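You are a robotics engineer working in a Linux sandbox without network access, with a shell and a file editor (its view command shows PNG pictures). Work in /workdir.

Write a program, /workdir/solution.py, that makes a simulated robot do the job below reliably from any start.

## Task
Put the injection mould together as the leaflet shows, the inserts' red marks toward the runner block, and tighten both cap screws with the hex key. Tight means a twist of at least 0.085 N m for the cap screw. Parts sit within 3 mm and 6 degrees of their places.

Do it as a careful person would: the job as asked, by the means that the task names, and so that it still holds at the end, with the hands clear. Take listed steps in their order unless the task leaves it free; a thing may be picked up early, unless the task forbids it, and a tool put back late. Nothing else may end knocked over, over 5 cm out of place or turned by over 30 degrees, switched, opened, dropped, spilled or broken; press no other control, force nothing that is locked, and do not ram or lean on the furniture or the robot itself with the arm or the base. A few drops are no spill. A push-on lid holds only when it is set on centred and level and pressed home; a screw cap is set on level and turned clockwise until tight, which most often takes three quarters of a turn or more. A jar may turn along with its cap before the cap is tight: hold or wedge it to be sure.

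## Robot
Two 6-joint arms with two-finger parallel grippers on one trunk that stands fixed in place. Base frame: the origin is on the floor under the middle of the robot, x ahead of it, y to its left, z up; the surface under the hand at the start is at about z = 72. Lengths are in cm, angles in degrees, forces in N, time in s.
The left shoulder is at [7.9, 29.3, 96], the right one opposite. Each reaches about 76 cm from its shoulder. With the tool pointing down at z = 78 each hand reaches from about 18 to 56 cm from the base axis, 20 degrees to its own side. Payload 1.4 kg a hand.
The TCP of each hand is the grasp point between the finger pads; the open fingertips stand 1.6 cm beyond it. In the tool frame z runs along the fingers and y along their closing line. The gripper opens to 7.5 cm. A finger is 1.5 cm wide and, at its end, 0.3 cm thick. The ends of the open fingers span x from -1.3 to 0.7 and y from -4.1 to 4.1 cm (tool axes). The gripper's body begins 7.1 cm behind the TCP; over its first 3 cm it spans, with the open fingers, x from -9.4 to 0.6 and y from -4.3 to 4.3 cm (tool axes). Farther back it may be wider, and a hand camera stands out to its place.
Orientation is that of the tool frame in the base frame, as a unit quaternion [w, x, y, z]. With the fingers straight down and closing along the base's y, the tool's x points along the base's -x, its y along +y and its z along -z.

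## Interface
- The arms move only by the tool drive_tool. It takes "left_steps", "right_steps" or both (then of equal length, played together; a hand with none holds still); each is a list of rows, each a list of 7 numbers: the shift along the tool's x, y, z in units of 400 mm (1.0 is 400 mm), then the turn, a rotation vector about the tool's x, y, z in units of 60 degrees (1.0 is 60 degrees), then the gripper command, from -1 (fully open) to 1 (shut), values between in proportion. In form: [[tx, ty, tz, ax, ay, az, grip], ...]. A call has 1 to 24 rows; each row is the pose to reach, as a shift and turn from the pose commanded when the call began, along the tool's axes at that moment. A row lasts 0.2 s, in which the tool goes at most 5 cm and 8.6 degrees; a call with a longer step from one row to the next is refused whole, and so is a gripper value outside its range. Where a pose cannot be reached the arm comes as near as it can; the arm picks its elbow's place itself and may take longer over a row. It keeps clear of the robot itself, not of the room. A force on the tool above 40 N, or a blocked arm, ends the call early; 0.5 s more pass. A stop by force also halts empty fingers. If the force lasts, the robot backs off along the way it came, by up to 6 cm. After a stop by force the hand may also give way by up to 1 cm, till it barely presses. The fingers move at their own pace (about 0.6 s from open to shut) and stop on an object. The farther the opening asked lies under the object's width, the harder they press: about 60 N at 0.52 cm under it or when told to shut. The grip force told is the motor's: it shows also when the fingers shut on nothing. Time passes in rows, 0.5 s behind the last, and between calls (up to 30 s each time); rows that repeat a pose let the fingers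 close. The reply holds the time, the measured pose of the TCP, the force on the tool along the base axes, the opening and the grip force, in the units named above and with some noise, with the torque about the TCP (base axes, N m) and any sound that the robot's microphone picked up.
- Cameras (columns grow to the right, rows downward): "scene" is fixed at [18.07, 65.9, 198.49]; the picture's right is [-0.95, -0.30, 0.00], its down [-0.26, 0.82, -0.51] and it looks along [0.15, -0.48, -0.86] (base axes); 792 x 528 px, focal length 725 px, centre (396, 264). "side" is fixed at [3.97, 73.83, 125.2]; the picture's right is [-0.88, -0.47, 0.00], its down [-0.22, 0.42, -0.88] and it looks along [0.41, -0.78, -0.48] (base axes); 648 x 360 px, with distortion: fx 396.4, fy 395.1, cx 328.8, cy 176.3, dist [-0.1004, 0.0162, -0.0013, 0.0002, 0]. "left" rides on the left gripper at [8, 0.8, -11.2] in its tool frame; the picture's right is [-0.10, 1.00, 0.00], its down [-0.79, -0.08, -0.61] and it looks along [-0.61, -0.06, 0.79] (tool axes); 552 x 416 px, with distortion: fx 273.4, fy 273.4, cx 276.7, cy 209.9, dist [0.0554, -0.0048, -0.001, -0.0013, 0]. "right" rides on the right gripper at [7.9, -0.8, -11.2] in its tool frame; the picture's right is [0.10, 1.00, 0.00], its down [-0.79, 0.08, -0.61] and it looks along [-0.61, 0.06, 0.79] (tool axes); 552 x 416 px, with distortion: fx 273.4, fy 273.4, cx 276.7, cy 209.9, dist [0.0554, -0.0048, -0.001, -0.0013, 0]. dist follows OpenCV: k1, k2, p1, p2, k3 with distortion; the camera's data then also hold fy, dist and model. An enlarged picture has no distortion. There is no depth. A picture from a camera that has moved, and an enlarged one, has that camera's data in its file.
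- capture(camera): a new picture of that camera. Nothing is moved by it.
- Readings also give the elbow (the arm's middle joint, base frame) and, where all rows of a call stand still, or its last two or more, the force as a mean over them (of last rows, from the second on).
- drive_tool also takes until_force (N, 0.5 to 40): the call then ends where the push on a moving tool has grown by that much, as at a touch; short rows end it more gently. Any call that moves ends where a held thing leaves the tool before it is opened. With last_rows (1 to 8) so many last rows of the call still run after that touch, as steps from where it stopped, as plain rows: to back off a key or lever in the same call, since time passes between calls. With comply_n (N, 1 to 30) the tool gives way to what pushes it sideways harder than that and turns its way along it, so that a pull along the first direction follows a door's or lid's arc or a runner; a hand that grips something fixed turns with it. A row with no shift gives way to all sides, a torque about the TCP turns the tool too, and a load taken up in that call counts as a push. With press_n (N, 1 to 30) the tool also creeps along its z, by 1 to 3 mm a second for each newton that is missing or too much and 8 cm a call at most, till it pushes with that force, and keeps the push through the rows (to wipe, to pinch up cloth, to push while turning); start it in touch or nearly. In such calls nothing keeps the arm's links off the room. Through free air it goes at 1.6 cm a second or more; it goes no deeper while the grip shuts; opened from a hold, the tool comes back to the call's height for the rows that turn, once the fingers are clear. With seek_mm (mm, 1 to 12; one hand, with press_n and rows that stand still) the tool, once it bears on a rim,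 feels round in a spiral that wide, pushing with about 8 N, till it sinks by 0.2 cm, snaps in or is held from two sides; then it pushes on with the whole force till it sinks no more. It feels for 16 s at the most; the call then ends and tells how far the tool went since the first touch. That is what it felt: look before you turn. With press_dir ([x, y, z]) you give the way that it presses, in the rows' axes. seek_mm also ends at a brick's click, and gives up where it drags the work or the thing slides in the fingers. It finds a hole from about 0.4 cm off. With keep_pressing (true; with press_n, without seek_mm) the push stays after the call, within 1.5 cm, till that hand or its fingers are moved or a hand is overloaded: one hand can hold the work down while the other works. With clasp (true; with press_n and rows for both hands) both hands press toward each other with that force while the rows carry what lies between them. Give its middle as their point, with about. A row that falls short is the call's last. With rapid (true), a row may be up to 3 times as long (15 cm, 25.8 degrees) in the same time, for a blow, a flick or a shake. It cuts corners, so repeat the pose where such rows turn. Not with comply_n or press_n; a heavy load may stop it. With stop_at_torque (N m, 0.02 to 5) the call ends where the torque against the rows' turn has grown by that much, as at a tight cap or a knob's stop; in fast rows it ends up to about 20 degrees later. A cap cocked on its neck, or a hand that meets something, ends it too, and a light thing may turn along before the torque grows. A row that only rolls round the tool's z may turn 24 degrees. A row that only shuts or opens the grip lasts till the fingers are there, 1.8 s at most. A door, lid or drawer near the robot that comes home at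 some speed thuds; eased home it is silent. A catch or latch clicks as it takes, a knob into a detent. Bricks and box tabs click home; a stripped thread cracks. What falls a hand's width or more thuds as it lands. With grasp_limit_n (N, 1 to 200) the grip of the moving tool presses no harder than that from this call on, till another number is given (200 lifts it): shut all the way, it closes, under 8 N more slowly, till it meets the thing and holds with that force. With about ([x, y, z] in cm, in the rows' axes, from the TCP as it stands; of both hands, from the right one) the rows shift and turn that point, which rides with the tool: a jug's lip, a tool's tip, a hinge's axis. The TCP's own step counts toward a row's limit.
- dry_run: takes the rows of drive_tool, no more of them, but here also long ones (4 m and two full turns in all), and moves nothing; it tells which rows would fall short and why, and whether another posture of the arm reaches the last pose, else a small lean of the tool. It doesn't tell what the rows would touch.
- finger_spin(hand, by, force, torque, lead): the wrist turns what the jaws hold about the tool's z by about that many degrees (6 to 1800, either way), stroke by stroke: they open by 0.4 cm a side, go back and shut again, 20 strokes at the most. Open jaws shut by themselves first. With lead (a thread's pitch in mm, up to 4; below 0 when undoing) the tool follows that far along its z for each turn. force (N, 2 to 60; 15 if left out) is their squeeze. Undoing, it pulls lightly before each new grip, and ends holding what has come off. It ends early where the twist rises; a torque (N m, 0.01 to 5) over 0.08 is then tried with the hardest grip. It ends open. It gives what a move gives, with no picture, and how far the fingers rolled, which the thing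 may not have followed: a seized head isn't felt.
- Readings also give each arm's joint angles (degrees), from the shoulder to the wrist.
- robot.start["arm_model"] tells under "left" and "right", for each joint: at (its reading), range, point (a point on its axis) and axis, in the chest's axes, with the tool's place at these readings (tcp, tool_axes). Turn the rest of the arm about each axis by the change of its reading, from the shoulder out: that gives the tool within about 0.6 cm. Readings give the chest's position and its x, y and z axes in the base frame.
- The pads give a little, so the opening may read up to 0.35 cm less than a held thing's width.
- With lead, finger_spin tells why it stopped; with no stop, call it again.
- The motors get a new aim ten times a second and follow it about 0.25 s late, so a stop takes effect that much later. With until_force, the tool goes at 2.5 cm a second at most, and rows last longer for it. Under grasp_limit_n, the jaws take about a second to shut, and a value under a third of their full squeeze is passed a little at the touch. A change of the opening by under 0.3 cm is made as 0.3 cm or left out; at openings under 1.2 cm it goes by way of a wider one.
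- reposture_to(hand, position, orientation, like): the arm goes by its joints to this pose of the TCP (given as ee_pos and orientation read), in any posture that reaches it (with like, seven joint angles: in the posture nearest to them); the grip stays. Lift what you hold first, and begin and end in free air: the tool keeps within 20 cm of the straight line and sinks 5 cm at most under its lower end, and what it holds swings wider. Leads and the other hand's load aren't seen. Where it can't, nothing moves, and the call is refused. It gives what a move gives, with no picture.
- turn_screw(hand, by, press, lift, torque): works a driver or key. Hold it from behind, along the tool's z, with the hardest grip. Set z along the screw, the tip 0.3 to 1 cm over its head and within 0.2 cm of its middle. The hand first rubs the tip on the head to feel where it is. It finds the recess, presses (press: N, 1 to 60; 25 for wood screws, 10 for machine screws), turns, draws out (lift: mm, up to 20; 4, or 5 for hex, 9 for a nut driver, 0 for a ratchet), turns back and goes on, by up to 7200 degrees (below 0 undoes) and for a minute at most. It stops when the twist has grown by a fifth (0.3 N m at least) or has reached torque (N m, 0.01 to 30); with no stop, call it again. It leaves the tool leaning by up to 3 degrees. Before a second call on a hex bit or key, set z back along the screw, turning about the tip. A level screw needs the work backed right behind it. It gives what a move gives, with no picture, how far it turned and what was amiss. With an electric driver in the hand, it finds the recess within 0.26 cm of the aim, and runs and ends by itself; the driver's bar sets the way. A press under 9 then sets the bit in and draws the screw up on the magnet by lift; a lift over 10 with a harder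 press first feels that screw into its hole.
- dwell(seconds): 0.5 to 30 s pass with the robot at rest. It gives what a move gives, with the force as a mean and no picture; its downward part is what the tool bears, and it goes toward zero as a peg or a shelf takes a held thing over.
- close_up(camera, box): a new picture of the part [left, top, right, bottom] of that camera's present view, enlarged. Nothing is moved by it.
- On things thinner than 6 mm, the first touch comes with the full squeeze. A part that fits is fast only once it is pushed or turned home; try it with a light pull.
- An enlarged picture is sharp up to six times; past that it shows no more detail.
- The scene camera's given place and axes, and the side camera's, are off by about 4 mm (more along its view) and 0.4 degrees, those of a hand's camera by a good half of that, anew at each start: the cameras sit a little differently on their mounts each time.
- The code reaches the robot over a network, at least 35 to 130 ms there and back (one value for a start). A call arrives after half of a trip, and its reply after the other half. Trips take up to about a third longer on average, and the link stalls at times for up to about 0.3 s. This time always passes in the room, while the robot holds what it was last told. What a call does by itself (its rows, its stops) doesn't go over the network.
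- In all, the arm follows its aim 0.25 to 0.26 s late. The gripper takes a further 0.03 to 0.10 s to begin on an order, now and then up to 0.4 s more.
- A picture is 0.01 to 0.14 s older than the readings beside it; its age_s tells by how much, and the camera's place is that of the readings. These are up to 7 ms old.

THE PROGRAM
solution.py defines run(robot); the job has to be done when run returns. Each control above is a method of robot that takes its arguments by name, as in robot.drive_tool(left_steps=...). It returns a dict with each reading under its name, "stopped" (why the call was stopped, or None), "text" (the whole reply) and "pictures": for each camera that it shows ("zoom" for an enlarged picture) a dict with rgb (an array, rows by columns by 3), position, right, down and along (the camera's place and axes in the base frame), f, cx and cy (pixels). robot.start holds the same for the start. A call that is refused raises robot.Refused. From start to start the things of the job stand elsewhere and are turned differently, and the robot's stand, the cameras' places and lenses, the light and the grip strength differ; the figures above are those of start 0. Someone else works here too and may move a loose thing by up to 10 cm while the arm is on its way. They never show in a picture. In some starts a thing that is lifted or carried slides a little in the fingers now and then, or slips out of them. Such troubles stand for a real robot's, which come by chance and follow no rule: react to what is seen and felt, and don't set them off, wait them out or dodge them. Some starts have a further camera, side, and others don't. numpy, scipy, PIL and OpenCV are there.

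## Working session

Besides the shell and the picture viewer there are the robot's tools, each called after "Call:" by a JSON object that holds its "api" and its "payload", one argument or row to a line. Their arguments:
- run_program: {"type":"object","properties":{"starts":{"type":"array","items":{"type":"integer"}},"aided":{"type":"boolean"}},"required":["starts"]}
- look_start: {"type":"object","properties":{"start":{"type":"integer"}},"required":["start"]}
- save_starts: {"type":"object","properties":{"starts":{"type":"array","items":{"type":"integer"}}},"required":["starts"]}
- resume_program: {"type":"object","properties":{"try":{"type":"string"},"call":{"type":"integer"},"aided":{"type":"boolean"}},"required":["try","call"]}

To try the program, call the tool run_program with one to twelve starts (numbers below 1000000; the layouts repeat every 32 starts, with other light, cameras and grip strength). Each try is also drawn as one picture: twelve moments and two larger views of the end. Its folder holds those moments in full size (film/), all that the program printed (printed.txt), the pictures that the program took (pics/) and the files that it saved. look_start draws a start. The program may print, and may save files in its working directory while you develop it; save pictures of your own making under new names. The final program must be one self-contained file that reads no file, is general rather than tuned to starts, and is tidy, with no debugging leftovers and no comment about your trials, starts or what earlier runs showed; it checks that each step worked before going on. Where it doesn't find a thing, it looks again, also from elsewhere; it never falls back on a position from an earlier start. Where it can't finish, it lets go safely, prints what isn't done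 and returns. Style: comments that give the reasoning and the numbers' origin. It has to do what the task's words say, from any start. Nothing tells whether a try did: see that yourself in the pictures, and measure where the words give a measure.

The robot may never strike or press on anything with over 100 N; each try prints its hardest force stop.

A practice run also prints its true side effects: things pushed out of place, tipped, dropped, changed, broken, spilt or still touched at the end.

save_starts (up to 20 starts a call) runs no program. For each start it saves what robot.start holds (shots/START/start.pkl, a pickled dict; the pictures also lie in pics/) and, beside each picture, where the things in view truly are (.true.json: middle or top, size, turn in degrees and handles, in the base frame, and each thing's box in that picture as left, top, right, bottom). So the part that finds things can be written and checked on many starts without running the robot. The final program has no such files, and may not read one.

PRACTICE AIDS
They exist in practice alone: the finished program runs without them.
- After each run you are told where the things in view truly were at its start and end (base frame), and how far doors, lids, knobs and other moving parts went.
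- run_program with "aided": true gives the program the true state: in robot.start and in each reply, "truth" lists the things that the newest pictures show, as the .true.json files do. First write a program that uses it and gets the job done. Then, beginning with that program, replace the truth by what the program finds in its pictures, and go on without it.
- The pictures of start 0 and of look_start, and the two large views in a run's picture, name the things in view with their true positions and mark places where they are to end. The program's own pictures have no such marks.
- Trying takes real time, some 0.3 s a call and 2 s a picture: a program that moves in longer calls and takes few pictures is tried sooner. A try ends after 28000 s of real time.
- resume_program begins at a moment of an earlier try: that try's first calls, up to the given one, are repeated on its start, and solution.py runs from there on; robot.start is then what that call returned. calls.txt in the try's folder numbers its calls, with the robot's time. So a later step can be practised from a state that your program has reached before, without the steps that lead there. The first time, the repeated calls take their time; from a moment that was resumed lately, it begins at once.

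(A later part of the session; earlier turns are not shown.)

```bash
cd /workdir && cat src/40_arm.py src/47_plan.py
```

```text
# ---------------------------------------------------------------- one arm

# The chain of robot.start["arm_model"] in closed form. Joints: 0 turns the shoulder,
# 1 and 2 lift upper arm and forearm, 3 and 4 pitch and yaw the wrist, 5 rolls the hand.
UPPER_ARM, FOREARM, FOREARM_RISE, WRIST_DROP = 26.4, 24.5, 6.0, 7.4
TCP_FROM_WRIST = pose(DOWN, (-4.4, 0, -16.63))
JOINT_AXES = (2, 1, 1, 1, 0, 2)
LOWEST = np.array([-120, -60, 19, -86, -86, -116.0])    # the elbow is straight at 14
HIGHEST = np.array([120, 110, 170, 86, 86, 116.0])

# Measured joint by joint. Friction keeps a sliding joint so many degrees behind its aim, and
# more for each N m that it bears; a load that the motors don't know of bends it by SOFTNESS.
FRICTION, FRICTION_PER_LOAD = np.array([0.5, 0.63, 1.1, 1.5, 1.15, 1.05]), np.array([0, 0.15, 0, 0.34, 0.85, 0])
SOFTNESS = np.array([0.7, 0.7, 0.55, 4.4, 3.5, 5.7])
ARM_WEIGHTS = [(2, (8, 0, 4), 10), (3, (2, 0, -4), 4), (6, (-3, 0, -12), 9)]     # link, place on it, N
# A joint at rest is moved finely by a jerk of one row: it goes JERK_GAIN of what that exceeds JERK_FLOOR by.
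JERK_FLOOR = np.array([[0.7, 3.0, 1.4, 1.8, 1.35, 1.3], [0.7, 2.2, 1.4, 1.55, 1.35, 1.3]])    # backward, forward
JERK_GAIN = np.array([0.3, 0.35, 0.5, 0.35, 0.3, 0.35])
ROW_UNITS = np.array([40, 40, 40, 60, 60, 60.0])
# What the arm's fitted errors leave unexplained (cm, degrees), and the way over which it changes.
LOCAL_ERROR, LOCAL_RANGE = np.array([0.12] * 3 + [0.25] * 3), 25.0


def links(side, q):
    """The frames of the six links and of the tool, in the base frame."""
    offsets = [(6, 30 * side, 96), (2, 0, 0), (0, 0, UPPER_ARM), (FOREARM, 0, FOREARM_RISE), (0, 0, -WRIST_DROP), (0, 0, 0)]
    frames = [np.eye(4)]
    for axis, angle, offset in zip(JOINT_AXES, q - (0, 0, 90, 90, 0, 0), offsets):
        frames.append(frames[-1] @ pose(rot(angle * np.eye(3)[axis]), offset))
    return frames[1:] + [frames[-1] @ TCP_FROM_WRIST]


def joints_for(side, T):
    """The joint angles, elbow up, for tool poses in the base frame. Out of reach, the elbow is at its limit."""
    wrist = T @ inv(TCP_FROM_WRIST)
    R, (x, y, z) = wrist[..., :3, :3], np.moveaxis(wrist[..., :3, 3] - (6, 30 * side, 96), -1, 0)
    swivel = np.arctan2(y, x)
    c, s = np.cos(swivel)[..., None], np.sin(swivel)[..., None]
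    ahead, across = c * R[..., 0, :] + s * R[..., 1, :], c * R[..., 1, :] - s * R[..., 0, :]
    pitch = np.arctan2(ahead[..., 2], R[..., 2, 2])
    x, z = np.hypot(x, y) - 2 + WRIST_DROP * np.sin(pitch), z + WRIST_DROP * np.cos(pitch)
    forearm = np.hypot(FOREARM, FOREARM_RISE)
    c = (x * x + z * z - UPPER_ARM ** 2 - forearm ** 2) / (2 * UPPER_ARM * forearm)
    straight = np.arctan2(FOREARM_RISE, FOREARM)
    bend = np.clip(np.arccos(np.clip(c, -1, 1)), LOWEST[2] * RAD - straight, HIGHEST[2] * RAD - straight)
    lift = np.arctan2(x, z) - np.arctan2(forearm * np.sin(bend), UPPER_ARM + forearm * c)
    elbow = bend + straight
    return np.stack([swivel, lift, elbow, pitch + np.pi - lift - elbow, np.arcsin(np.clip(-across[..., 2], -1, 1)),
                     np.arctan2(across[..., 0], across[..., 1])], -1) / RAD


def leeway(q):
    """Degrees to the nearest joint's limit, below 0 where a pose is out of reach."""
    return np.minimum(q - LOWEST, HIGHEST - q).min(-1) - 0.01


def slopes(function, size):
    """How each of a function's arguments twists the pose that it returns."""
    back = inv(function(np.zeros(size)))
    return np.array([twist(back @ function(step)) / 0.01 for step in 0.01 * np.eye(size)]).T


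class Arm:
    """Drives one arm, and keeps track of where its tool truly is in the station's frame.

    The motors' readings are some degrees off. A Kalman filter, fed by the hand's camera,
    holds the robot's place at the station, an offset for each joint, and a local remainder.
    """

    def __init__(self, robot, name):
        self.robot, self.name, self.side = robot, name, 1 if name == "left" else -1
        self.parked = np.array([25.0 * self.side, -5, 115, 65, 0, 0])     # drawn in at its own side, 15 cm over the table
        self.read(robot.start)
        self.lens = robot.start["pictures"][name]
        self.mount = inv(self.flange(self.q)) @ given_pose(self.lens)
        self.base, self.offsets, self.local = np.eye(4), np.zeros(6), np.zeros(6)
        self.doubt = np.diag(np.r_[2, 2, 0.4, 0.6, 0.6, 1.5, 1, 1.5, 2, 3, 3, 3.5, LOCAL_ERROR] ** 2)
        self.seen_at, self.unrest = self.q, 0.0             # play and flex change at every move
        self.located = False
        self.aim, self.grip = None, -1.0
        self.floor = JERK_FLOOR.copy()                      # learnt in use
        self.held, self.held_width, self.slipped = None, 0.0, False
        self.grasp = self.gripped = None                    # the held part's pose in the tool's frame, now and at first

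    # ---- where the arm is

    def read(self, reply):
        self.reply = reply
        angles, side = reply[self.name + "_joint angles"], self.side
        q = np.array([-side * angles[0], angles[1], angles[3], angles[4], side * (angles[5] - 90), side * angles[6]])
        # The angles come in tenths of a degree; the TCP's reading is finer.
        T = self.flange(q)
        J = T[:3, :3] @ slopes(lambda d: self.flange(q + d), 6)[:3]
        gap = np.array(reply[self.name + "_ee_pos"]) - T[:3, 3]
        self.q = q + J.T @ np.linalg.solve(J @ J.T + 0.15 * np.eye(3), gap)
        self.opening = reply[self.name + "_opening"]

    def flange(self, q):
        """The tool's pose as the robot reckons it."""
        return links(self.side, q)[-1]

    def tool(self, q=None, change=np.zeros(18)):
        """The tool's true pose, now or at other readings."""
        q = self.q if q is None else q
        shoulder = shift(6, 30 * self.side, 96)
        base = self.base @ shoulder @ from_twist(change[:6]) @ inv(shoulder)
        return base @ self.flange(q + self.offsets + change[6:12]) @ from_twist(self.local + change[12:])

    def joints(self, T):
        """The readings at which the tool truly is at T (one pose or many)."""
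        return joints_for(self.side, inv(self.base) @ T @ inv(from_twist(self.local))) - self.offsets

    def shoulder(self):
        return at(self.base, (6, 30 * self.side, 96))

    def camera(self):
        return self.tool() @ self.mount

    def camera_doubt(self):
        """The covariance of the camera's pose, and how the filter's state moves that pose."""
        moved = twist(inv(self.flange(self.seen_at)) @ self.flange(self.q))
        fade = np.exp(-(norm(moved[:3]) + 0.25 * norm(moved[3:])) / LOCAL_RANGE - self.unrest)
        self.seen_at, self.unrest = self.q, 0.01
        self.local = self.local * fade
        scale = np.r_[np.ones(12), np.full(6, fade)]
        self.doubt = self.doubt * np.outer(scale, scale)
        self.doubt[12:, 12:] += np.diag(LOCAL_ERROR ** 2) * (1 - fade ** 2)
        H = slopes(lambda change: self.tool(change=change) @ self.mount, 18)
        return H @ self.doubt @ H.T, H

    def correct(self, seen, information, covariance, H):
        """Takes in a camera pose that was fitted with this covariance as its tie."""
        gain = self.doubt @ H.T @ np.linalg.inv(covariance)
        change = gain @ twist(inv(self.camera()) @ seen)
        after = np.linalg.inv(np.linalg.inv(covariance) + information / 2)
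        self.doubt = self.doubt - gain @ (covariance - after) @ gain.T
        shoulder = shift(6, 30 * self.side, 96)
        self.base = self.base @ shoulder @ from_twist(change[:6]) @ inv(shoulder)
        self.offsets, self.located = self.offsets + change[6:12], True
        self.local = twist(inv(self.base @ self.flange(self.q + self.offsets)) @ seen @ inv(self.mount))

    # ---- driving

    def call(self, control, **arguments):
        try:
            return getattr(self.robot, control)(**arguments)
        except self.robot.Refused as refusal:
            raise Setback(f"the robot refused {control}: {refusal}") from None

    def relax(self):
        """Sets the aim to where the arm stands. Rows count from the aim, so it has to be known, and the robot
        changes it without a word where it keeps clear of itself. After a stop, it is about there already."""
        aim, self.unrest = self.q - self.sag(self.q), self.unrest + 1
        T = self.flange(aim)
        x, y, z, w = Rotation.from_matrix(T[:3, :3]).as_quat().tolist()
        try:
            self.read(self.call("reposture_to", hand=self.name, position=T[:3, 3].tolist(), orientation=[w, x, y, z],
                                like=self.reply[self.name + "_joint angles"]))
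            self.aim = aim
        except Setback:
            self.aim = self.q if self.aim is None else self.aim

    def loads(self, q):
        """The torques (N m) that the arm's own weight, and what it holds, put on the joints."""
        frames = links(self.side, q + self.offsets)

        def torques(link, place, weight):
            point = at(frames[link], place)
            return np.array([-weight * np.cross(F[:3, axis], point - F[:3, 3])[2] / 100 * (joint <= link)
                             for joint, (F, axis) in enumerate(zip(frames, JOINT_AXES))])
        held = torques(6, at(self.grasp, self.held.kind.middle), self.held.kind.weight) if self.held else 0
        return sum(torques(*w) for w in ARM_WEIGHTS), held

    def friction(self):
        return FRICTION + FRICTION_PER_LOAD * np.abs(sum(self.loads(self.q)))

    def sag(self, q):
        """How far the joints give: the motors carry all but a twentieth of the arm, and nothing of its load."""
        own, held = self.loads(q)
        return SOFTNESS * (own / 20 + held)

    def drive(self, aims, **options):
        """Plays joint aims, a row each, or more where a step is too long. False if it was stopped or fell short."""
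        if self.aim is None:
            self.relax()
        limit = (3 if options.get("rapid") else 1) * np.array([4.7, 8.2])
        rows = [self.aim]
        self.unrest += 0.15 if options.get("rapid") else 0.6
        for aim in aims:
            aim = np.clip(aim - self.sag(aim), LOWEST - 1.5, HIGHEST + 1.5)
            step = twist(inv(self.flange(rows[-1])) @ self.flange(aim))
            parts = int(max(norm(step[:3]) / limit[0], norm(step[3:]) / limit[1])) + 1
            rows += list(np.linspace(rows[-1], aim, parts + 1)[1:])
        for k in range(1, len(rows), 24):
            back = inv(self.flange(self.aim))
            steps = [[*(twist(back @ self.flange(q)) / ROW_UNITS).tolist(), self.grip] for q in rows[k:k + 24]]
            self.aim = None
            self.read(self.call("drive_tool", **{self.name + "_steps": steps}, **options))
            if not self.reply["stopped"] and "out of reach" not in self.reply["text"]:
                self.aim = rows[k:k + 24][-1]
            if self.held is not None and self.opening < self.held_width - 0.25:
                part, self.held = self.held, None
                part.T = self.tool() @ self.grasp
                raise Setback(f"the {part.kind.name} has slipped out of the fingers")
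            if self.aim is None:
                return False
        return True

    def follow(self, path, **options):
        """Goes along a path of joint angles, each joint's aim ahead by its friction."""
        path = np.array([self.q] + list(path))
        way = np.sign(np.diff(path, axis=0)) * (np.abs(path - path[0]).max(0) > 0.1)
        aims = path[1:] + way * self.friction()
        return self.drive([*aims, aims[-1], path[-1]], **options)

    def arrive(self, path, within):
        """Follows a path, and makes sure that the hand is no more than so many cm short of its end."""
        begin, end = self.tool()[:3, 3], self.tool(path[-1])[:3, 3]
        if not self.follow(path) and self.reply["stopped"]:
            raise Setback(f"the {self.name} arm was stopped: {self.reply['stopped']}")
        short = end - self.tool()[:3, 3]
        if norm(short) > 0.6:
            self.relax()
        if short @ unit(end - begin) > within or norm(short) > 2.8:
            raise Setback(f"the {self.name} arm is caught on something")

    def line(self, T, step):
        """Joint angles along the straight line to T, a step (cm) apart."""
        begin = self.tool()
        change = twist(inv(begin) @ T)
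        n = int(max(norm(change[:3]), norm(change[3:]) / 4) / step) + 1
        poses = np.array([begin @ from_twist(change * k / n) for k in range(1, n + 1)])
        return np.clip(self.joints(poses), LOWEST, HIGHEST)

    def jerk(self, change):
        """Moves the joints by about so much, and learns from how far they went."""
        before, way = self.q, np.sign(change) * (np.abs(change) > 0.015)
        floor = ((change > 0).astype(int), range(6))
        wanted = np.minimum(np.abs(change), 0.5)
        self.drive([before + way * (self.floor[floor] + wanted / JERK_GAIN), before + way * wanted], rapid=True)
        went = (self.q - before) * way
        short = (wanted - went) / JERK_GAIN + 0.15 * (went < 0.02)
        self.floor[floor] += 0.35 * np.clip(short, -0.7, 0.7) * np.abs(way)
        self.floor += 0.03 * (JERK_FLOOR - self.floor)

    def sweep(self, point):
        """How each joint moves a point of the tool (cm a degree), and turns the tool about the upright."""
        T = self.tool()
        J = slopes(lambda d: self.tool(self.q + d) @ shift(point), 6)
        return np.r_[T[:3, :3] @ J[:3], [T[2, :3] @ J[3:]]]

    def miss(self, T, point):
        """How far a point of the tool is from its place at T, and how far the tool is turned."""
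        now = self.tool()
        return np.r_[at(T, point) - at(now, point), rotvec(T[:3, :3] @ now[:3, :3].T)[2]]

    def nudge(self, miss, sweep, within):
        """One jerk of the wrist against a miss (two ways and a turn), unless that is within the tolerance."""
        tolerance = np.array(within)[[0, 0, 1]]
        miss, J = miss / tolerance, sweep[:, 3:] / tolerance[:, None]
        if max(norm(miss[:2]), abs(miss[2])) < 1:
            return False
        change = np.linalg.solve(J.T @ J + weights(2, 2, 2), J.T @ miss)
        self.jerk(np.r_[0, 0, 0, change * (np.abs(change) * np.linalg.norm(J, axis=0) > 0.35)])
        return True

    def set_grip(self, opening, **options):
        """The gripper may begin half a second late, so this waits till the fingers are there or stand still."""
        self.grip = float(np.clip(1 - opening / 3.75, -1, 1))
        self.drive([self.q], **options)
        for _ in range(3):
            before = self.opening
            if abs(before - opening) > 0.2:
                self.drive([self.q])
            if abs(self.opening - before) < 0.05:
                break

    # ---- looking

    def picture(self, points=None, border=1.0):
        """A picture of the hand's camera, enlarged round some points if they are given."""
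        if points is None:
            picture = self.call("capture", camera=self.name)["pictures"][self.name]
        else:
            whole = View(self.lens, self.camera())
            uv, size = whole.project(points), np.array([whole.width, whole.height])
            extent = uv.max(0) - uv.min(0) + 2 * border * whole.scale(np.mean(points, 0))
            half = size / 2 * np.clip((extent / size).max(), 1 / 6, 1)
            middle = np.clip((uv.max(0) + uv.min(0)) / 2, half, size - half)
            corners = np.r_[middle - half, middle + half].round().astype(int).tolist()
            picture = self.call("close_up", camera=self.name, box=corners)["pictures"]["zoom"]
        view = View(picture, self.camera())
        view.hiders = [Body(hand_shape(round(self.opening, 1)), inv(self.mount), margin=0.12)]
        return view
# ---------------------------------------------------------------- which hand, which grasp, and where to change it

HOVER = 3.5        # the hand comes down and goes up over this height, straight
CARRY_COST = 6     # of one more picking up and setting down, against the costs below


# Where the hand can't come square to a part, it may come askew: the closing jaws turn the part, or the soft wrist gives.
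SKEW_COST = 15
SKEWS = ([pose(rot(7 * way), 0.2 * Z) for way in circle(1.0, n=4)] + [turn(angle * Z) for angle in (-15, 15)])


class Move:
    """One carry: the part's pose at either end is turned so that the grasp fits it as it is.
    The hand takes the part as if that lay at `seems`."""

    def __init__(self, arm, grasp, begin, end, opening, last, seems=None):
        self.arm, self.grasp, self.begin, self.end, self.opening, self.last = arm, grasp, begin, end, opening, last
        self.approach = grasp.G if seems is None else inv(begin) @ seems @ grasp.G


def pose_costs(arm, T):
    """Favours an upright hand with level jaws, and joints well inside their ranges."""
    lean = np.arccos(np.clip(-T[..., 2, 2], -1, 1)) / RAD
    sideways = np.arcsin(np.clip(T[..., 2, 1], -1, 1)) / RAD
    q = arm.joints(T)
    spare = np.minimum(leeway(q), leeway(arm.joints(shift(0, 0, HOVER) @ T)))
    cost = (lean / 35) ** 2 + (sideways / 14) ** 2 + 3 * np.clip(1 - spare / 14, 0, 1) ** 2 + 0.3 * (q[..., 5] / 90) ** 2
    cost += (np.maximum(60 - q[..., 2], 0) / 6) ** 2     # a nearly straight elbow swings far for a small step
    lowest = (T[..., 2, :] @ np.array([(-9.4, 0, -5.1, 1), (9.5, 0, -10, 1)]).T).min(-1) - 5 * np.abs(T[..., 2, 1])
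    return np.where((spare > 2) & (lean < 62) & (np.abs(sideways) < 24) & (lowest > TABLE), cost, NEVER)


def hand_room(around, T, width):
    """The widest useful opening for taking or leaving a part at this tool pose, and the cost of
    being cramped or of having something in the camera's way."""
    heights = [around.arm.joints(shift(0, 0, rise) @ T) for rise in (0, HOVER / 2, HOVER)]
    best, shut = (NEVER, None), around.room(heights[0], width, load=False)
    sight = np.linspace([around.arm.tool(q) @ around.arm.mount[:, 3] for q in heights], T @ np.r_[PADS, 1], 24)
    blind = 8 * (around.things.clearance(sight[:-2, :, :3].reshape(-1, 3)).min() < 0.25)
    for spare, cost in ((1.8, blind), (1.2, blind + 1), (0.7, blind + 4)):
        opening = min(width + spare, 7.5)
        ground, room = np.min([around.room(q, opening, load=False) for q in heights] + [shut], 0)
        if ground > -0.35 and room > 0.02:      # a fingertip that meets the table only makes the grip shallower
            best = min(best, (cost + 4 * max(0.0, 1 - room / 0.5) + 60 * max(0.0, -0.15 - ground), opening), key=lambda b: b[0])
            if room > 0.5 and ground > -0.15:
                break
    return best


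def stopovers(bench, part, count=4):
    """Poses on the mat for laying a part down: clear of all else, and handy for the arms."""
    things = bench.things(part)
    grid = np.array([(x, y, 0.3) for x in np.arange(-13, 14) for y in np.arange(-39, 40)])
    edge = np.minimum(np.minimum(grid[:, 0] - MAT_X[0], MAT_X[1] - grid[:, 0]), MAT_Y[1] - np.abs(grid[:, 1]))
    room = np.minimum(things.clearance(grid), edge + 1) - min(part.kind.radius, 4)
    ahead = at(inv(bench.arms[0].base), grid)
    far = np.max([np.hypot(ahead[:, 0] - 6, ahead[:, 1] - 30 * side) for side in (1, -1)], 0)
    score = np.minimum(room, 4.5) - 0.25 * np.maximum(far - 46, 0) - 0.5 * np.maximum(29 - ahead[:, 0], 0)
    score[room < 1] = -NEVER
    spots = []
    while len(spots) < count and score.max() > -NEVER:
        spots.append(grid[score.argmax()] * (1, 1, 0))
        score[np.linalg.norm(grid - spots[-1], axis=1) < 7] = -NEVER
    rests = [*part.kind.rests, *(part.kind.falls if part.has_fallen() else ())]
    poses = [shift(spot) @ S @ rest for spot, rest in itertools.product(spots, rests)
             for S in about_axis(1 if part.kind.round and abs(rest[2, 2]) > 0.9 else 12)]
    return [T for T in poses if things.clearance(at(T, part.kind.skin)).min() > 1]


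def plan_moves(bench, part, goal, shunned=()):
    """The cheapest carries, five at most, that take the part to the goal; None if there are none.
    Reach is tested for all poses at once, room only for those that a plan would use."""
    kind = part.kind
    begins = [part.T] + [shift(part.middle()) @ skew @ shift(-part.middle()) @ part.T for skew in SKEWS]
    stops, end = begins + [goal] + stopovers(bench, part), len(begins)
    ways = list(itertools.product(bench.arms, kind.grasps))
    poses = np.array(stops)[:, None] @ kind.turns                    # stop, turn
    cost = np.stack([pose_costs(arm, poses @ grasp.G) + grasp.cost / 2 for arm, grasp in ways], 1)
    if kind is not KEY:
        cost[end] += np.array([grasp.mould for _, grasp in ways])[:, None]
    cost[end, :, poses[end, :, 2, 2] * goal[2, 2] < 0] = NEVER
    cost[:end] += 3 * np.array([list(shunned).count(way) for way in ways])[:, None]
    cost[1:end] += SKEW_COST
    around = {arm: Surroundings(bench, arm, ignore=part, alone=True) for arm in bench.arms}
    openings = {}
    for _ in range(1500):
        best = cost.min(2)                                           # stop, way
        reached, came = np.where(np.arange(len(stops)) < end, 0, np.inf), {}
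        for _ in range(5):
            leaving = reached[:, None] + best
            arriving = leaving.min(0) + best + CARRY_COST
            for stop in np.flatnonzero(arriving.min(1) < reached - 1e-6):
                way = arriving[stop].argmin()
                came[stop] = (leaving[:, way].argmin(), way)
            reached = np.minimum(reached, arriving.min(1))
        if reached[end] >= NEVER:
            return None
        chain, stop = [], end
        while stop >= end:
            before, way = came[stop]
            chain.insert(0, [(s, way, cost[s, way].argmin()) for s in (before, stop)])
            stop = before
        untested = [key for ends in chain for key in ends if key not in openings]
        if not untested:
            return [Move(*ways[a[1]], poses[a[0] * (a[0] >= end), a[2]], poses[b[0], b[2]], (openings[a], openings[b]),
                         b[0] == end, poses[a[0], a[2]]) for a, b in chain]
        for key in untested:
            arm, grasp = ways[key[1]]
            cramped, openings[key] = hand_room(around[arm], poses[key[0], key[2]] @ grasp.G, grasp.width)
            cost[key] += cramped
    return None
```

```bash
cd /workdir && cat src/50_bench.py && sed -n 1,210p src/55_finding.py
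```

```text
# ---------------------------------------------------------------- the bench

PADS = np.array([0, 0, 1.1])       # where the fingers hold things, in the tool's frame
# How a held part may lie off the pose in which it was gripped, about the pads: it can't move along the closing line.
HELD_FAST, SLIPPED = spread(0.06, 0.03, 0.04, 0.5, 1.2, 0.6), spread(0.25, 0.04, 0.3, 1, 7, 1.5)


class Bench:
    def __init__(self, robot):
        self.robot = robot
        self.arms = [Arm(robot, "left"), Arm(robot, "right")]
        self.mat, self.racks, self.bolster = (Body(s(), np.eye(4)) for s in (mat_shape, racks_shape, bolster_shape))
        self.fixtures, self.mat.margin = [self.mat, self.racks, self.bolster], -0.15
        self.leaflet = Body(leaflet_shape(), np.eye(4))
        self.parts = [Part(kind) for kind in PARTS]
        self.chance = np.random.default_rng(0)
        for arm in self.arms:       # a first guess, till the station has been found: in the middle of the arms' reach
            arm.base = shift(-44, 14, -72.8)

    def other(self, arm):
        return self.arms[arm is self.arms[0]]

    def lying_about(self, *but):
        held = [arm.held for arm in self.arms]
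        return [p for p in self.parts if p.T is not None and p not in held and p not in but]

    def screens(self, *but):
        """All that stands on the mat or the table."""
        return [self.racks, self.bolster] + self.lying_about(*but)

    def things(self, *but):
        return Crowd([(s, b.T) for b in self.screens(*but) for s in b.shape.solids])

    def bases(self, *but):
        """What stays in its place and has a flat top: it serves as a mark, and a fallen part can lie on it."""
        return self.fixtures + [p for p in self.lying_about(*but) if p.fitted and not p.kind.round]

    # ---- moving

    def travel(self, arm, q):
        way = Surroundings(self, arm).route(q) if leeway(q) > 0 else None
        if way is None:
            raise Setback(f"no free way for the {arm.name} arm")
        path = [arm.q]
        for corner in way:
            # Rows of about 3 cm or 7 degrees; a rest at each corner keeps the lagging arm from cutting it.
            n = int(np.abs((corner - path[-1]) / (4, 4, 5, 6, 6, 7)).max()) + 1
            ease = np.linspace(0, 1, n + 3)[1:]
            path += list(path[-1] + np.outer(ease - 0.1 * np.sin(2 * np.pi * ease), corner - path[-1]))
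        arm.arrive(path[1:], 2.5)

    def go(self, arm, T):
        self.park(self.other(arm))
        self.travel(arm, arm.joints(T))
        arm.relax()

    def park(self, arm):
        if np.abs(arm.q - arm.parked).max() > 5:
            self.travel(arm, arm.parked)

    # ---- seeing

    def first(self, kind):
        return self.parts[PARTS.index(kind)]

    def missing(self):
        return [p for p in self.parts if p.T is None]

    def measure_mount(self, arm):
        """The camera sits some millimetres off its given place; the fingertips show where."""
        arm.set_grip(3.2)
        fingers = Body(hand_shape(round(arm.opening, 2)), np.eye(4))
        view = arm.picture(at(arm.tool(), [(0.6, -2.4, 1.6), (0.6, 2.4, 1.6), (0.6, 0, -2.5)]), 0.6)
        view.T, view.hiders = arm.mount, []
        found = align(view, [fingers], spread(0.25, 0.25, 0.35, 0.2, 0.2, 0.2), [], camera=True)[1] > 0.7
        if found:
            arm.mount = view.T
        return found

    def look(self, arm, points=None, border=1.0, but=None):
        """Takes a picture, and sets the arm's pose right by what it shows of the station."""
        covariance, H = arm.camera_doubt()
        view = arm.picture(points, border)
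        if arm.held is not None:
            view.hiders.append(Body(arm.held.shape, inv(arm.mount) @ arm.grasp, margin=0.15))
        # A scrap of the mat's edge in an enlarged picture would mislead more than it tells.
        marks = self.bases(but)[points is not None:]
        # The fit searches across the picture; at first the camera may also be rolled farther than it reaches.
        for roll in (0,) if arm.located else (0, -3, 3, -6, 6, -9, 9):
            view.T = arm.camera() @ turn(roll * Z)
            good, share, information = align(view, marks, covariance, self.lying_about(*marks), camera=True)
            view.located = good > 20 and share > 0.45 if arm.located else good > 100 and share > 0.65
            if view.located:
                break
        if view.located:
            arm.correct(view.T, information, covariance, H)
        view.T = arm.camera()
        return view

    def look_at_mould(self, arm):
        """The plate shifts by a millimetre or two on its pillars. This look doesn't go by it, but measures it."""
        plate = self.first(PLATE)
        view = self.look(arm, but=plate)
        if plate.fitted and view.located:
            self.track(view, plate, spread(0.08, 0.08, 0.001, 0.001, 0.001, 0.3))
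        return view

    def in_mould(self, T):
        """A place in the mould, moved along with the plate once that is on."""
        plate = self.first(PLATE)
        return plate.T @ inv(PLATE_SEAT) @ T if plate.fitted else T

    def track(self, view, part, doubt):
        """Sets a part's pose right from a picture. False, and no change, if it isn't about there."""
        before = part.T
        good, share, information = align(view, [part], doubt, self.fixtures + self.lying_about(part))
        if good < 12 or share < 0.5:
            part.T = before
            return False
        part.doubt = np.linalg.inv(np.linalg.inv(doubt) + information / 2)
        return True

    def measure_grasp(self, arm, view, slides=()):
        """Sets the held part's pose in the hand right. False if it isn't seen there any more. A rod that has
        slid along itself fits but for its end: with slides to try (cm), each side of the outline has to fit."""
        part, view.hiders = arm.held, view.hiders[:1]
        gripped, fits, hidden = arm.tool() @ arm.gripped, [], False
        for doubt, slid in [(HELD_FAST, 0), (SLIPPED, 0)] + [(SLIPPED, slid) for slid in slides]:
            part.T, score = gripped @ shift(0, 0, slid), 0
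            if self.track(view, part, carried(doubt, inv(arm.gripped) @ shift(PADS))):
                outline = view.outlines[0]
                score = min(part.match, outline.weakest_side() + 0.6 if slides else 1)
                # A slip that hardly shows would be one along the line of sight, of which a picture tells too little.
                moved = np.linalg.norm(outline.uv - view.project(at(gripped, outline.edges[:, :3])), axis=1).max()
                if doubt is HELD_FAST or moved > 0.2 * view.scale(part.middle()):
                    fits.append((score - 0.12 * (doubt is SLIPPED), doubt is SLIPPED, part.T))
            hidden |= doubt is HELD_FAST and part.seen < 25
            if score > 0.75 or doubt is HELD_FAST and part.seen < 70:
                break
        if fits:
            _, slipped, part.T = max(fits, key=lambda f: f[0])
            arm.grasp = inv(arm.tool()) @ part.T
            if slipped:
                arm.gripped, arm.slipped = arm.grasp, True
        part.T = arm.tool() @ arm.grasp
        return bool(fits) or hidden or part.shape.polished
# ---------------------------------------------------------------- finding the station and the parts

TABLE_AREA = ((-19.5, 36.0), (-56.0, 54.0))     # where a loose part can be: from the near edge on, between wall and trolley
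FARTHEST = 72                                   # from a shoulder's axis, seen from above; a leaning hand reaches 70
DIRECTIONS = 8


class Evidence:
    """For each pixel and each direction, how much speaks for an edge there that nothing known explains."""

    def __init__(self, view, level, outlined=(), covered=()):
        """Of the outlined bodies the edges are known; of the other covered ones, all that they cover."""
        self.view, self.level = view, level
        angles = np.arange(DIRECTIONS) * np.pi / DIRECTIONS
        across = (edge_response(view, level) @ np.float32([np.cos(angles), np.sin(angles)])) ** 2
        known = np.zeros(across.shape[:2], np.uint8)
        for body in outlined:
            for u, v in self.pixels(Outline(view, body, [b for b in outlined if b is not body], most=3000).uv):
                cv2.circle(known, (int(u), int(v)), 3, 1, -1)
        for body, T in [(b, b.T) for b in covered if b not in outlined] + [(b, view.T @ b.T) for b in view.hiders]:
            for solid in body.shape.solids:
                if at(inv(view.T) @ T, solid.corners)[:, 2].min() > 1:
                    hull = cv2.convexHull(self.pixels(view.project(at(T, solid.corners))))
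                    cv2.polylines(cv2.fillConvexPoly(known, hull, 1), [hull], True, 1, 7)
        across[known > 0] = 0
        self.across = cv2.dilate(across, np.ones((3, 3)))
        # An edge of a shape gains where the picture has one, and loses where the picture is plain.
        gain = np.where(known[..., None] > 0, -0.1, self.across - 0.35).transpose(2, 0, 1)
        self.border = 60
        self.gain = np.pad(gain, ((0, 0), (self.border,) * 2, (self.border,) * 2), constant_values=-0.1).astype(np.float32)

    def pixels(self, uv):
        return np.round((uv + 0.5) / self.level - 0.5).astype(np.int32)

    def has_corners(self, points, reach):
        """Whether edges of two directions lie within reach (cm) of each point: a shadow's or a table's edge has one."""
        found = []
        for point, (u, v) in zip(points, self.pixels(self.view.project(points))):
            n = int(reach * self.view.scale(point) / self.level)
            best = self.across[max(v - n, 0):v + n + 1, max(u - n, 0):u + n + 1].max((0, 1), initial=0)
            found.append(np.minimum(best, np.roll(best, DIRECTIONS // 2)).max() > 0.42)
        return np.array(found, bool)

    def scores(self, shape, poses, reach):
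        """How well a shape fits at each pose, shifted across the view by up to reach (cm); and those shifted poses."""
        view, eye, middle = self.view, self.view.T[:3, 3], poses[:, :3, 3].mean(0)
        eyes = np.einsum("hji,hj->hi", poses[:, :3, :3], eye - poses[:, :3, 3])
        edges = np.array([visible_edges(shape, tuple(e)) for e in np.round(6 * unit(eyes)).tolist()])
        local = inv(view.T) @ poses
        begin, end = (view.pixels((p @ local[:, :3, :3].transpose(0, 2, 1) + local[:, None, :3, 3]).reshape(-1, 3))
                      for p in (edges[..., :3], edges[..., :3] + edges[..., 3:]))
        along, scale = end - begin, view.scale(middle)
        direction = np.round(np.arctan2(-along[:, 0], along[:, 1]) / np.pi * DIRECTIONS).astype(int) % DIRECTIONS
        n = min(int(reach * scale / self.level / 2) + 1, self.border // 4)
        _, rows, columns = self.gain.shape
        u, v = np.clip(self.pixels(begin) + self.border, 2 * n, (columns - 1 - 2 * n, rows - 1 - 2 * n)).T
        shifts = 2 * np.array(list(itertools.product(range(-n, n + 1), repeat=2)))
        index = ((direction * rows + v) * columns + u).reshape(len(poses), -1, 1)
        length = (np.linalg.norm(along, axis=1) / scale).astype(np.float32).reshape(len(poses), 1, -1)
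        # Some poses at a time: all at once could take gigabytes.
        total = np.concatenate([length[k:k + 40] @ self.gain.take(index[k:k + 40] + shifts @ (1, columns))
                                for k in range(0, len(poses), 40)])[:, 0]
        moved = poses.copy()
        moved[:, :3, 3] = view.on_level(view.project(middle) + self.level * shifts, middle[2])[total.argmax(1)] - middle + poses[:, :3, 3]
        return total.max(1), moved


@functools.lru_cache(None)
def visible_edges(shape, toward):
    """Sixty-four pieces (beginning, extent) of the edges that a shape shows to a far eye."""
    eye = 30 * unit(toward)
    edges = shape.seen_from(eye)
    edges = edges[::max(1, len(edges) // 400)] * np.r_[np.ones(10), max(1, len(edges) // 400)]
    for solid in shape.solids:
        edges = edges[~solid.hides(edges[:, :3], eye, -0.04)]
    way = np.cumsum(edges[:, 10])
    picked = edges[np.searchsorted(way, (np.arange(64) + 0.5) / 64 * way[-1])]
    return np.c_[picked[:, :3], picked[:, 3:6] * way[-1] / 64]


def find_station(bench):
    """Looks for the bolster with the right hand's camera, and takes the station's frame from it."""
    arm = bench.arms[1]
    for y, lean in ((-16, 15), (-8, 22), (-26, 8)):
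        bench.travel(arm, joints_for(arm.side, pose(rot(-lean * Y) @ DOWN, (33, y, 97))))
        view = arm.picture()
        evidence, found = Evidence(view, 2), []
        grid = np.array([(x, y, 0) for x in range(-15, 16, 3) for y in range(-24, 25, 3)], float)
        for spot in grid[view.inside(view.project(grid), 20)]:
            poses = np.array([pose(rot(yaw * Z), spot) for yaw in range(-24, 25, 3)])
            scores, poses = evidence.scores(bench.bolster.shape, poses, 1.8)
            found.append((scores.max(), poses[scores.argmax()]))
        for _, T in sorted(found, key=lambda f: -f[0])[:3]:
            view.T = inv(T) @ arm.camera()
            good, share, information = align(view, bench.fixtures, spread(0.7, 0.7, 1, 2, 2, 2), [], camera=True)
            if good > 150 and share > 0.65:
                # How much of the turn is the station's and how much the arm's error is left to the filter.
                arm.base = shift(view.T[:3, 3] - arm.camera()[:3, 3]) @ arm.base
                arm.correct(view.T, information, *arm.camera_doubt())
                bench.arms[0].base = arm.base
                return
    raise Setback("the bolster is nowhere to be seen")


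def support(bench, points):
    """The height of what lies under each point: the table, the mat, or the top of what is fixed on it."""
    level = np.full(len(points), TABLE)
    for body in bench.bases():
        for solid in body.shape.solids:
            corners = at(body.T, solid.corners)
            over = ((points[:, :2] > corners[:, :2].min(0)) & (points[:, :2] < corners[:, :2].max(0))).all(1)
            level[over] = np.maximum(level[over], corners[:, 2].max())
    return level


def way_off_mat(point, reach):
    """The direction across the mat's edge, if that is within reach of the point."""
    beyond = np.array([MAT_X[0] - point[0], point[0] - MAT_X[1], MAT_Y[0] - point[1], point[1] - MAT_Y[1]])
    return (-X, X, -Y, Y)[beyond.argmax()] if abs(beyond.max()) < reach else None


def ways_to_lie(part, spot, things):
    """A part across the mat's edge is tilted, a pin there maybe against it. Only one that was lost
    can have fallen over, or lean on one of the things."""
    kind = part.kind
    lies, outward = np.r_[kind.lies, kind.fallen] if part.lost else kind.lies, way_off_mat(spot, min(kind.radius, 6) + 1)
    tilts = (0, 4, 8, 13) if kind is PLATE else (-16, 0, 9, 18, 30) if kind.radius < 2 else (0, 9, 18)
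    ways = [lies] if outward is None else [turn(tilt * np.cross(Z, outward)) @ lies for tilt in tilts]
    if part.lost and things.clearance(spot[None])[0] < kind.radius + 1:
        ways.append(kind.propped)
    return np.concatenate(ways)


def best_unlike(kind, scores, poses, count):
    """The best-scored poses, no two of them turned alike."""
    found = []
    for _ in range(count):
        best = scores.argmax()
        found.append((scores[best], kind, poses[best]))
        alike = np.einsum("hij,sij->hs", poses[:, :3, :3], (poses[best] @ kind.turns)[:, :3, :3]).max(1) > 2.92
        scores = np.where(alike, -np.inf, scores)
    return found


def guesses(evidence, parts, things, spot, reach, count=1):
    """The likeliest (score, kind, pose) of a part that is seen against this spot of the ground."""
    eye, found = evidence.view.T[:3, 3], []
    for kind, part in parts.items():
        poses = ways_to_lie(part, spot, things)
        middles = poses[:, :3, :3] @ kind.middle
        poses[:, :3, 3] = spot + np.outer(middles[:, 2] + poses[:, 2, 3], (eye - spot) / (eye - spot)[2]) - middles
        found += best_unlike(kind, *evidence.scores(kind.shape, poses, reach), count)
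    return sorted(found, key=lambda f: -f[0])


def resting_doubt(part, sideways, turned, upward=0.05):
    """How unsure a lying part's pose is: it stays on what it rests on. That is level, except at the mat's edge or after a fall."""
    tilted = 0.8 if way_off_mat(part.middle(), part.kind.radius) is None and not part.lost else max(0.8, turned / 1.5)
    return carried(spread(sideways, sideways, upward, tilted, tilted, turned), inv(part.T) @ shift(part.middle()))


def settle(bench, part, way):
    """Moves a part that was seen along a line till it rests on something. Where all
    under it is level, it can only lie in one of its kind's ways, and is set so."""
    kind = part.kind
    for _ in range(3):
        skin = at(part.T, kind.skin)
        level = support(bench, skin)
        part.T = shift(way / way[2] * (level - skin[:, 2]).max()) @ part.T
        up = kind.ups[(kind.ups @ part.T[2, :3]).argmax()]
        if kind.round:      # it may have rolled by any angle
            up = np.r_[unit(part.T[2, :2]) * norm(up[:2]), up[2]]
        if np.ptp(level) < 0.1 and angle_between(up, part.T[2, :3]) < 9 and part.posture() != "propped":
            part.T = part.T @ turn_about(kind.middle, swing(up, part.T[2, :3]))


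def colours(view, points):
    return view.sample(view.project(points)[None])[0] + 5


def has_its_colours(view, part):
    """Copper and brass are warm; pins, screws and key nearly black, and so is the ring unless it mirrors the light.
    Steel is grey, though its sides may mirror the mat's green."""
    inside = np.concatenate([s.centre + k * (s.corners - s.centre) for s in part.shape.solids for k in (0.2, 0.5, 0.8)])
    red, green, blue = colours(view, at(part.T, inside)).T
    warm = np.median(red / blue) > 1.35
    if warm or part.kind in (BRASS, RUNNER):
        return warm and part.kind in (BRASS, RUNNER)
    dark = np.median(red + green + blue) < 2.1 * np.median(view.rgb[::8, ::8])
    grey = (green < 0.57 * (red + blue)).mean() > 0.25 or part.shape.polished
    return dark if part.kind in (CORE, SCREW, KEY) else grey or dark and part.kind is RING


def marks_agree(bench, view, part):
    """Whether an insert's red marks show where its pose has them, and nowhere if it has them turned away."""
    if part.kind is not INSERT:
        return True
    marks = at(part.T, [(-1.9, y, 2.42) for y in (-1.3, -1, -0.7, 0.7, 1, 1.3)])
    facing = unit(view.T[:3, 3] - marks.mean(0)) @ part.T[:3, 2]
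    if facing < 0:
        red, green, _ = colours(view, at(part.T, list(itertools.product(*[np.linspace(-2, 2, 21)] * 2, np.linspace(0.1, 2.3, 8))))).T
        return (red > 1.4 * green).mean() < 0.002
    marks = marks[view.inside(view.project(marks)) & ~view.hidden(marks, bench.screens(part))]
    return facing < 0.3 or len(marks) < 3 or np.median(colours(view, marks) @ (1, -1.1, 0)) > 0


def certainty(bench, view, part):
    """The share of a fitted part's edges that the picture shows, lessened if one of its sides is
    wanting (a long straight edge would pass for a block) or if much of it is out of sight."""
    points = part.points()
```

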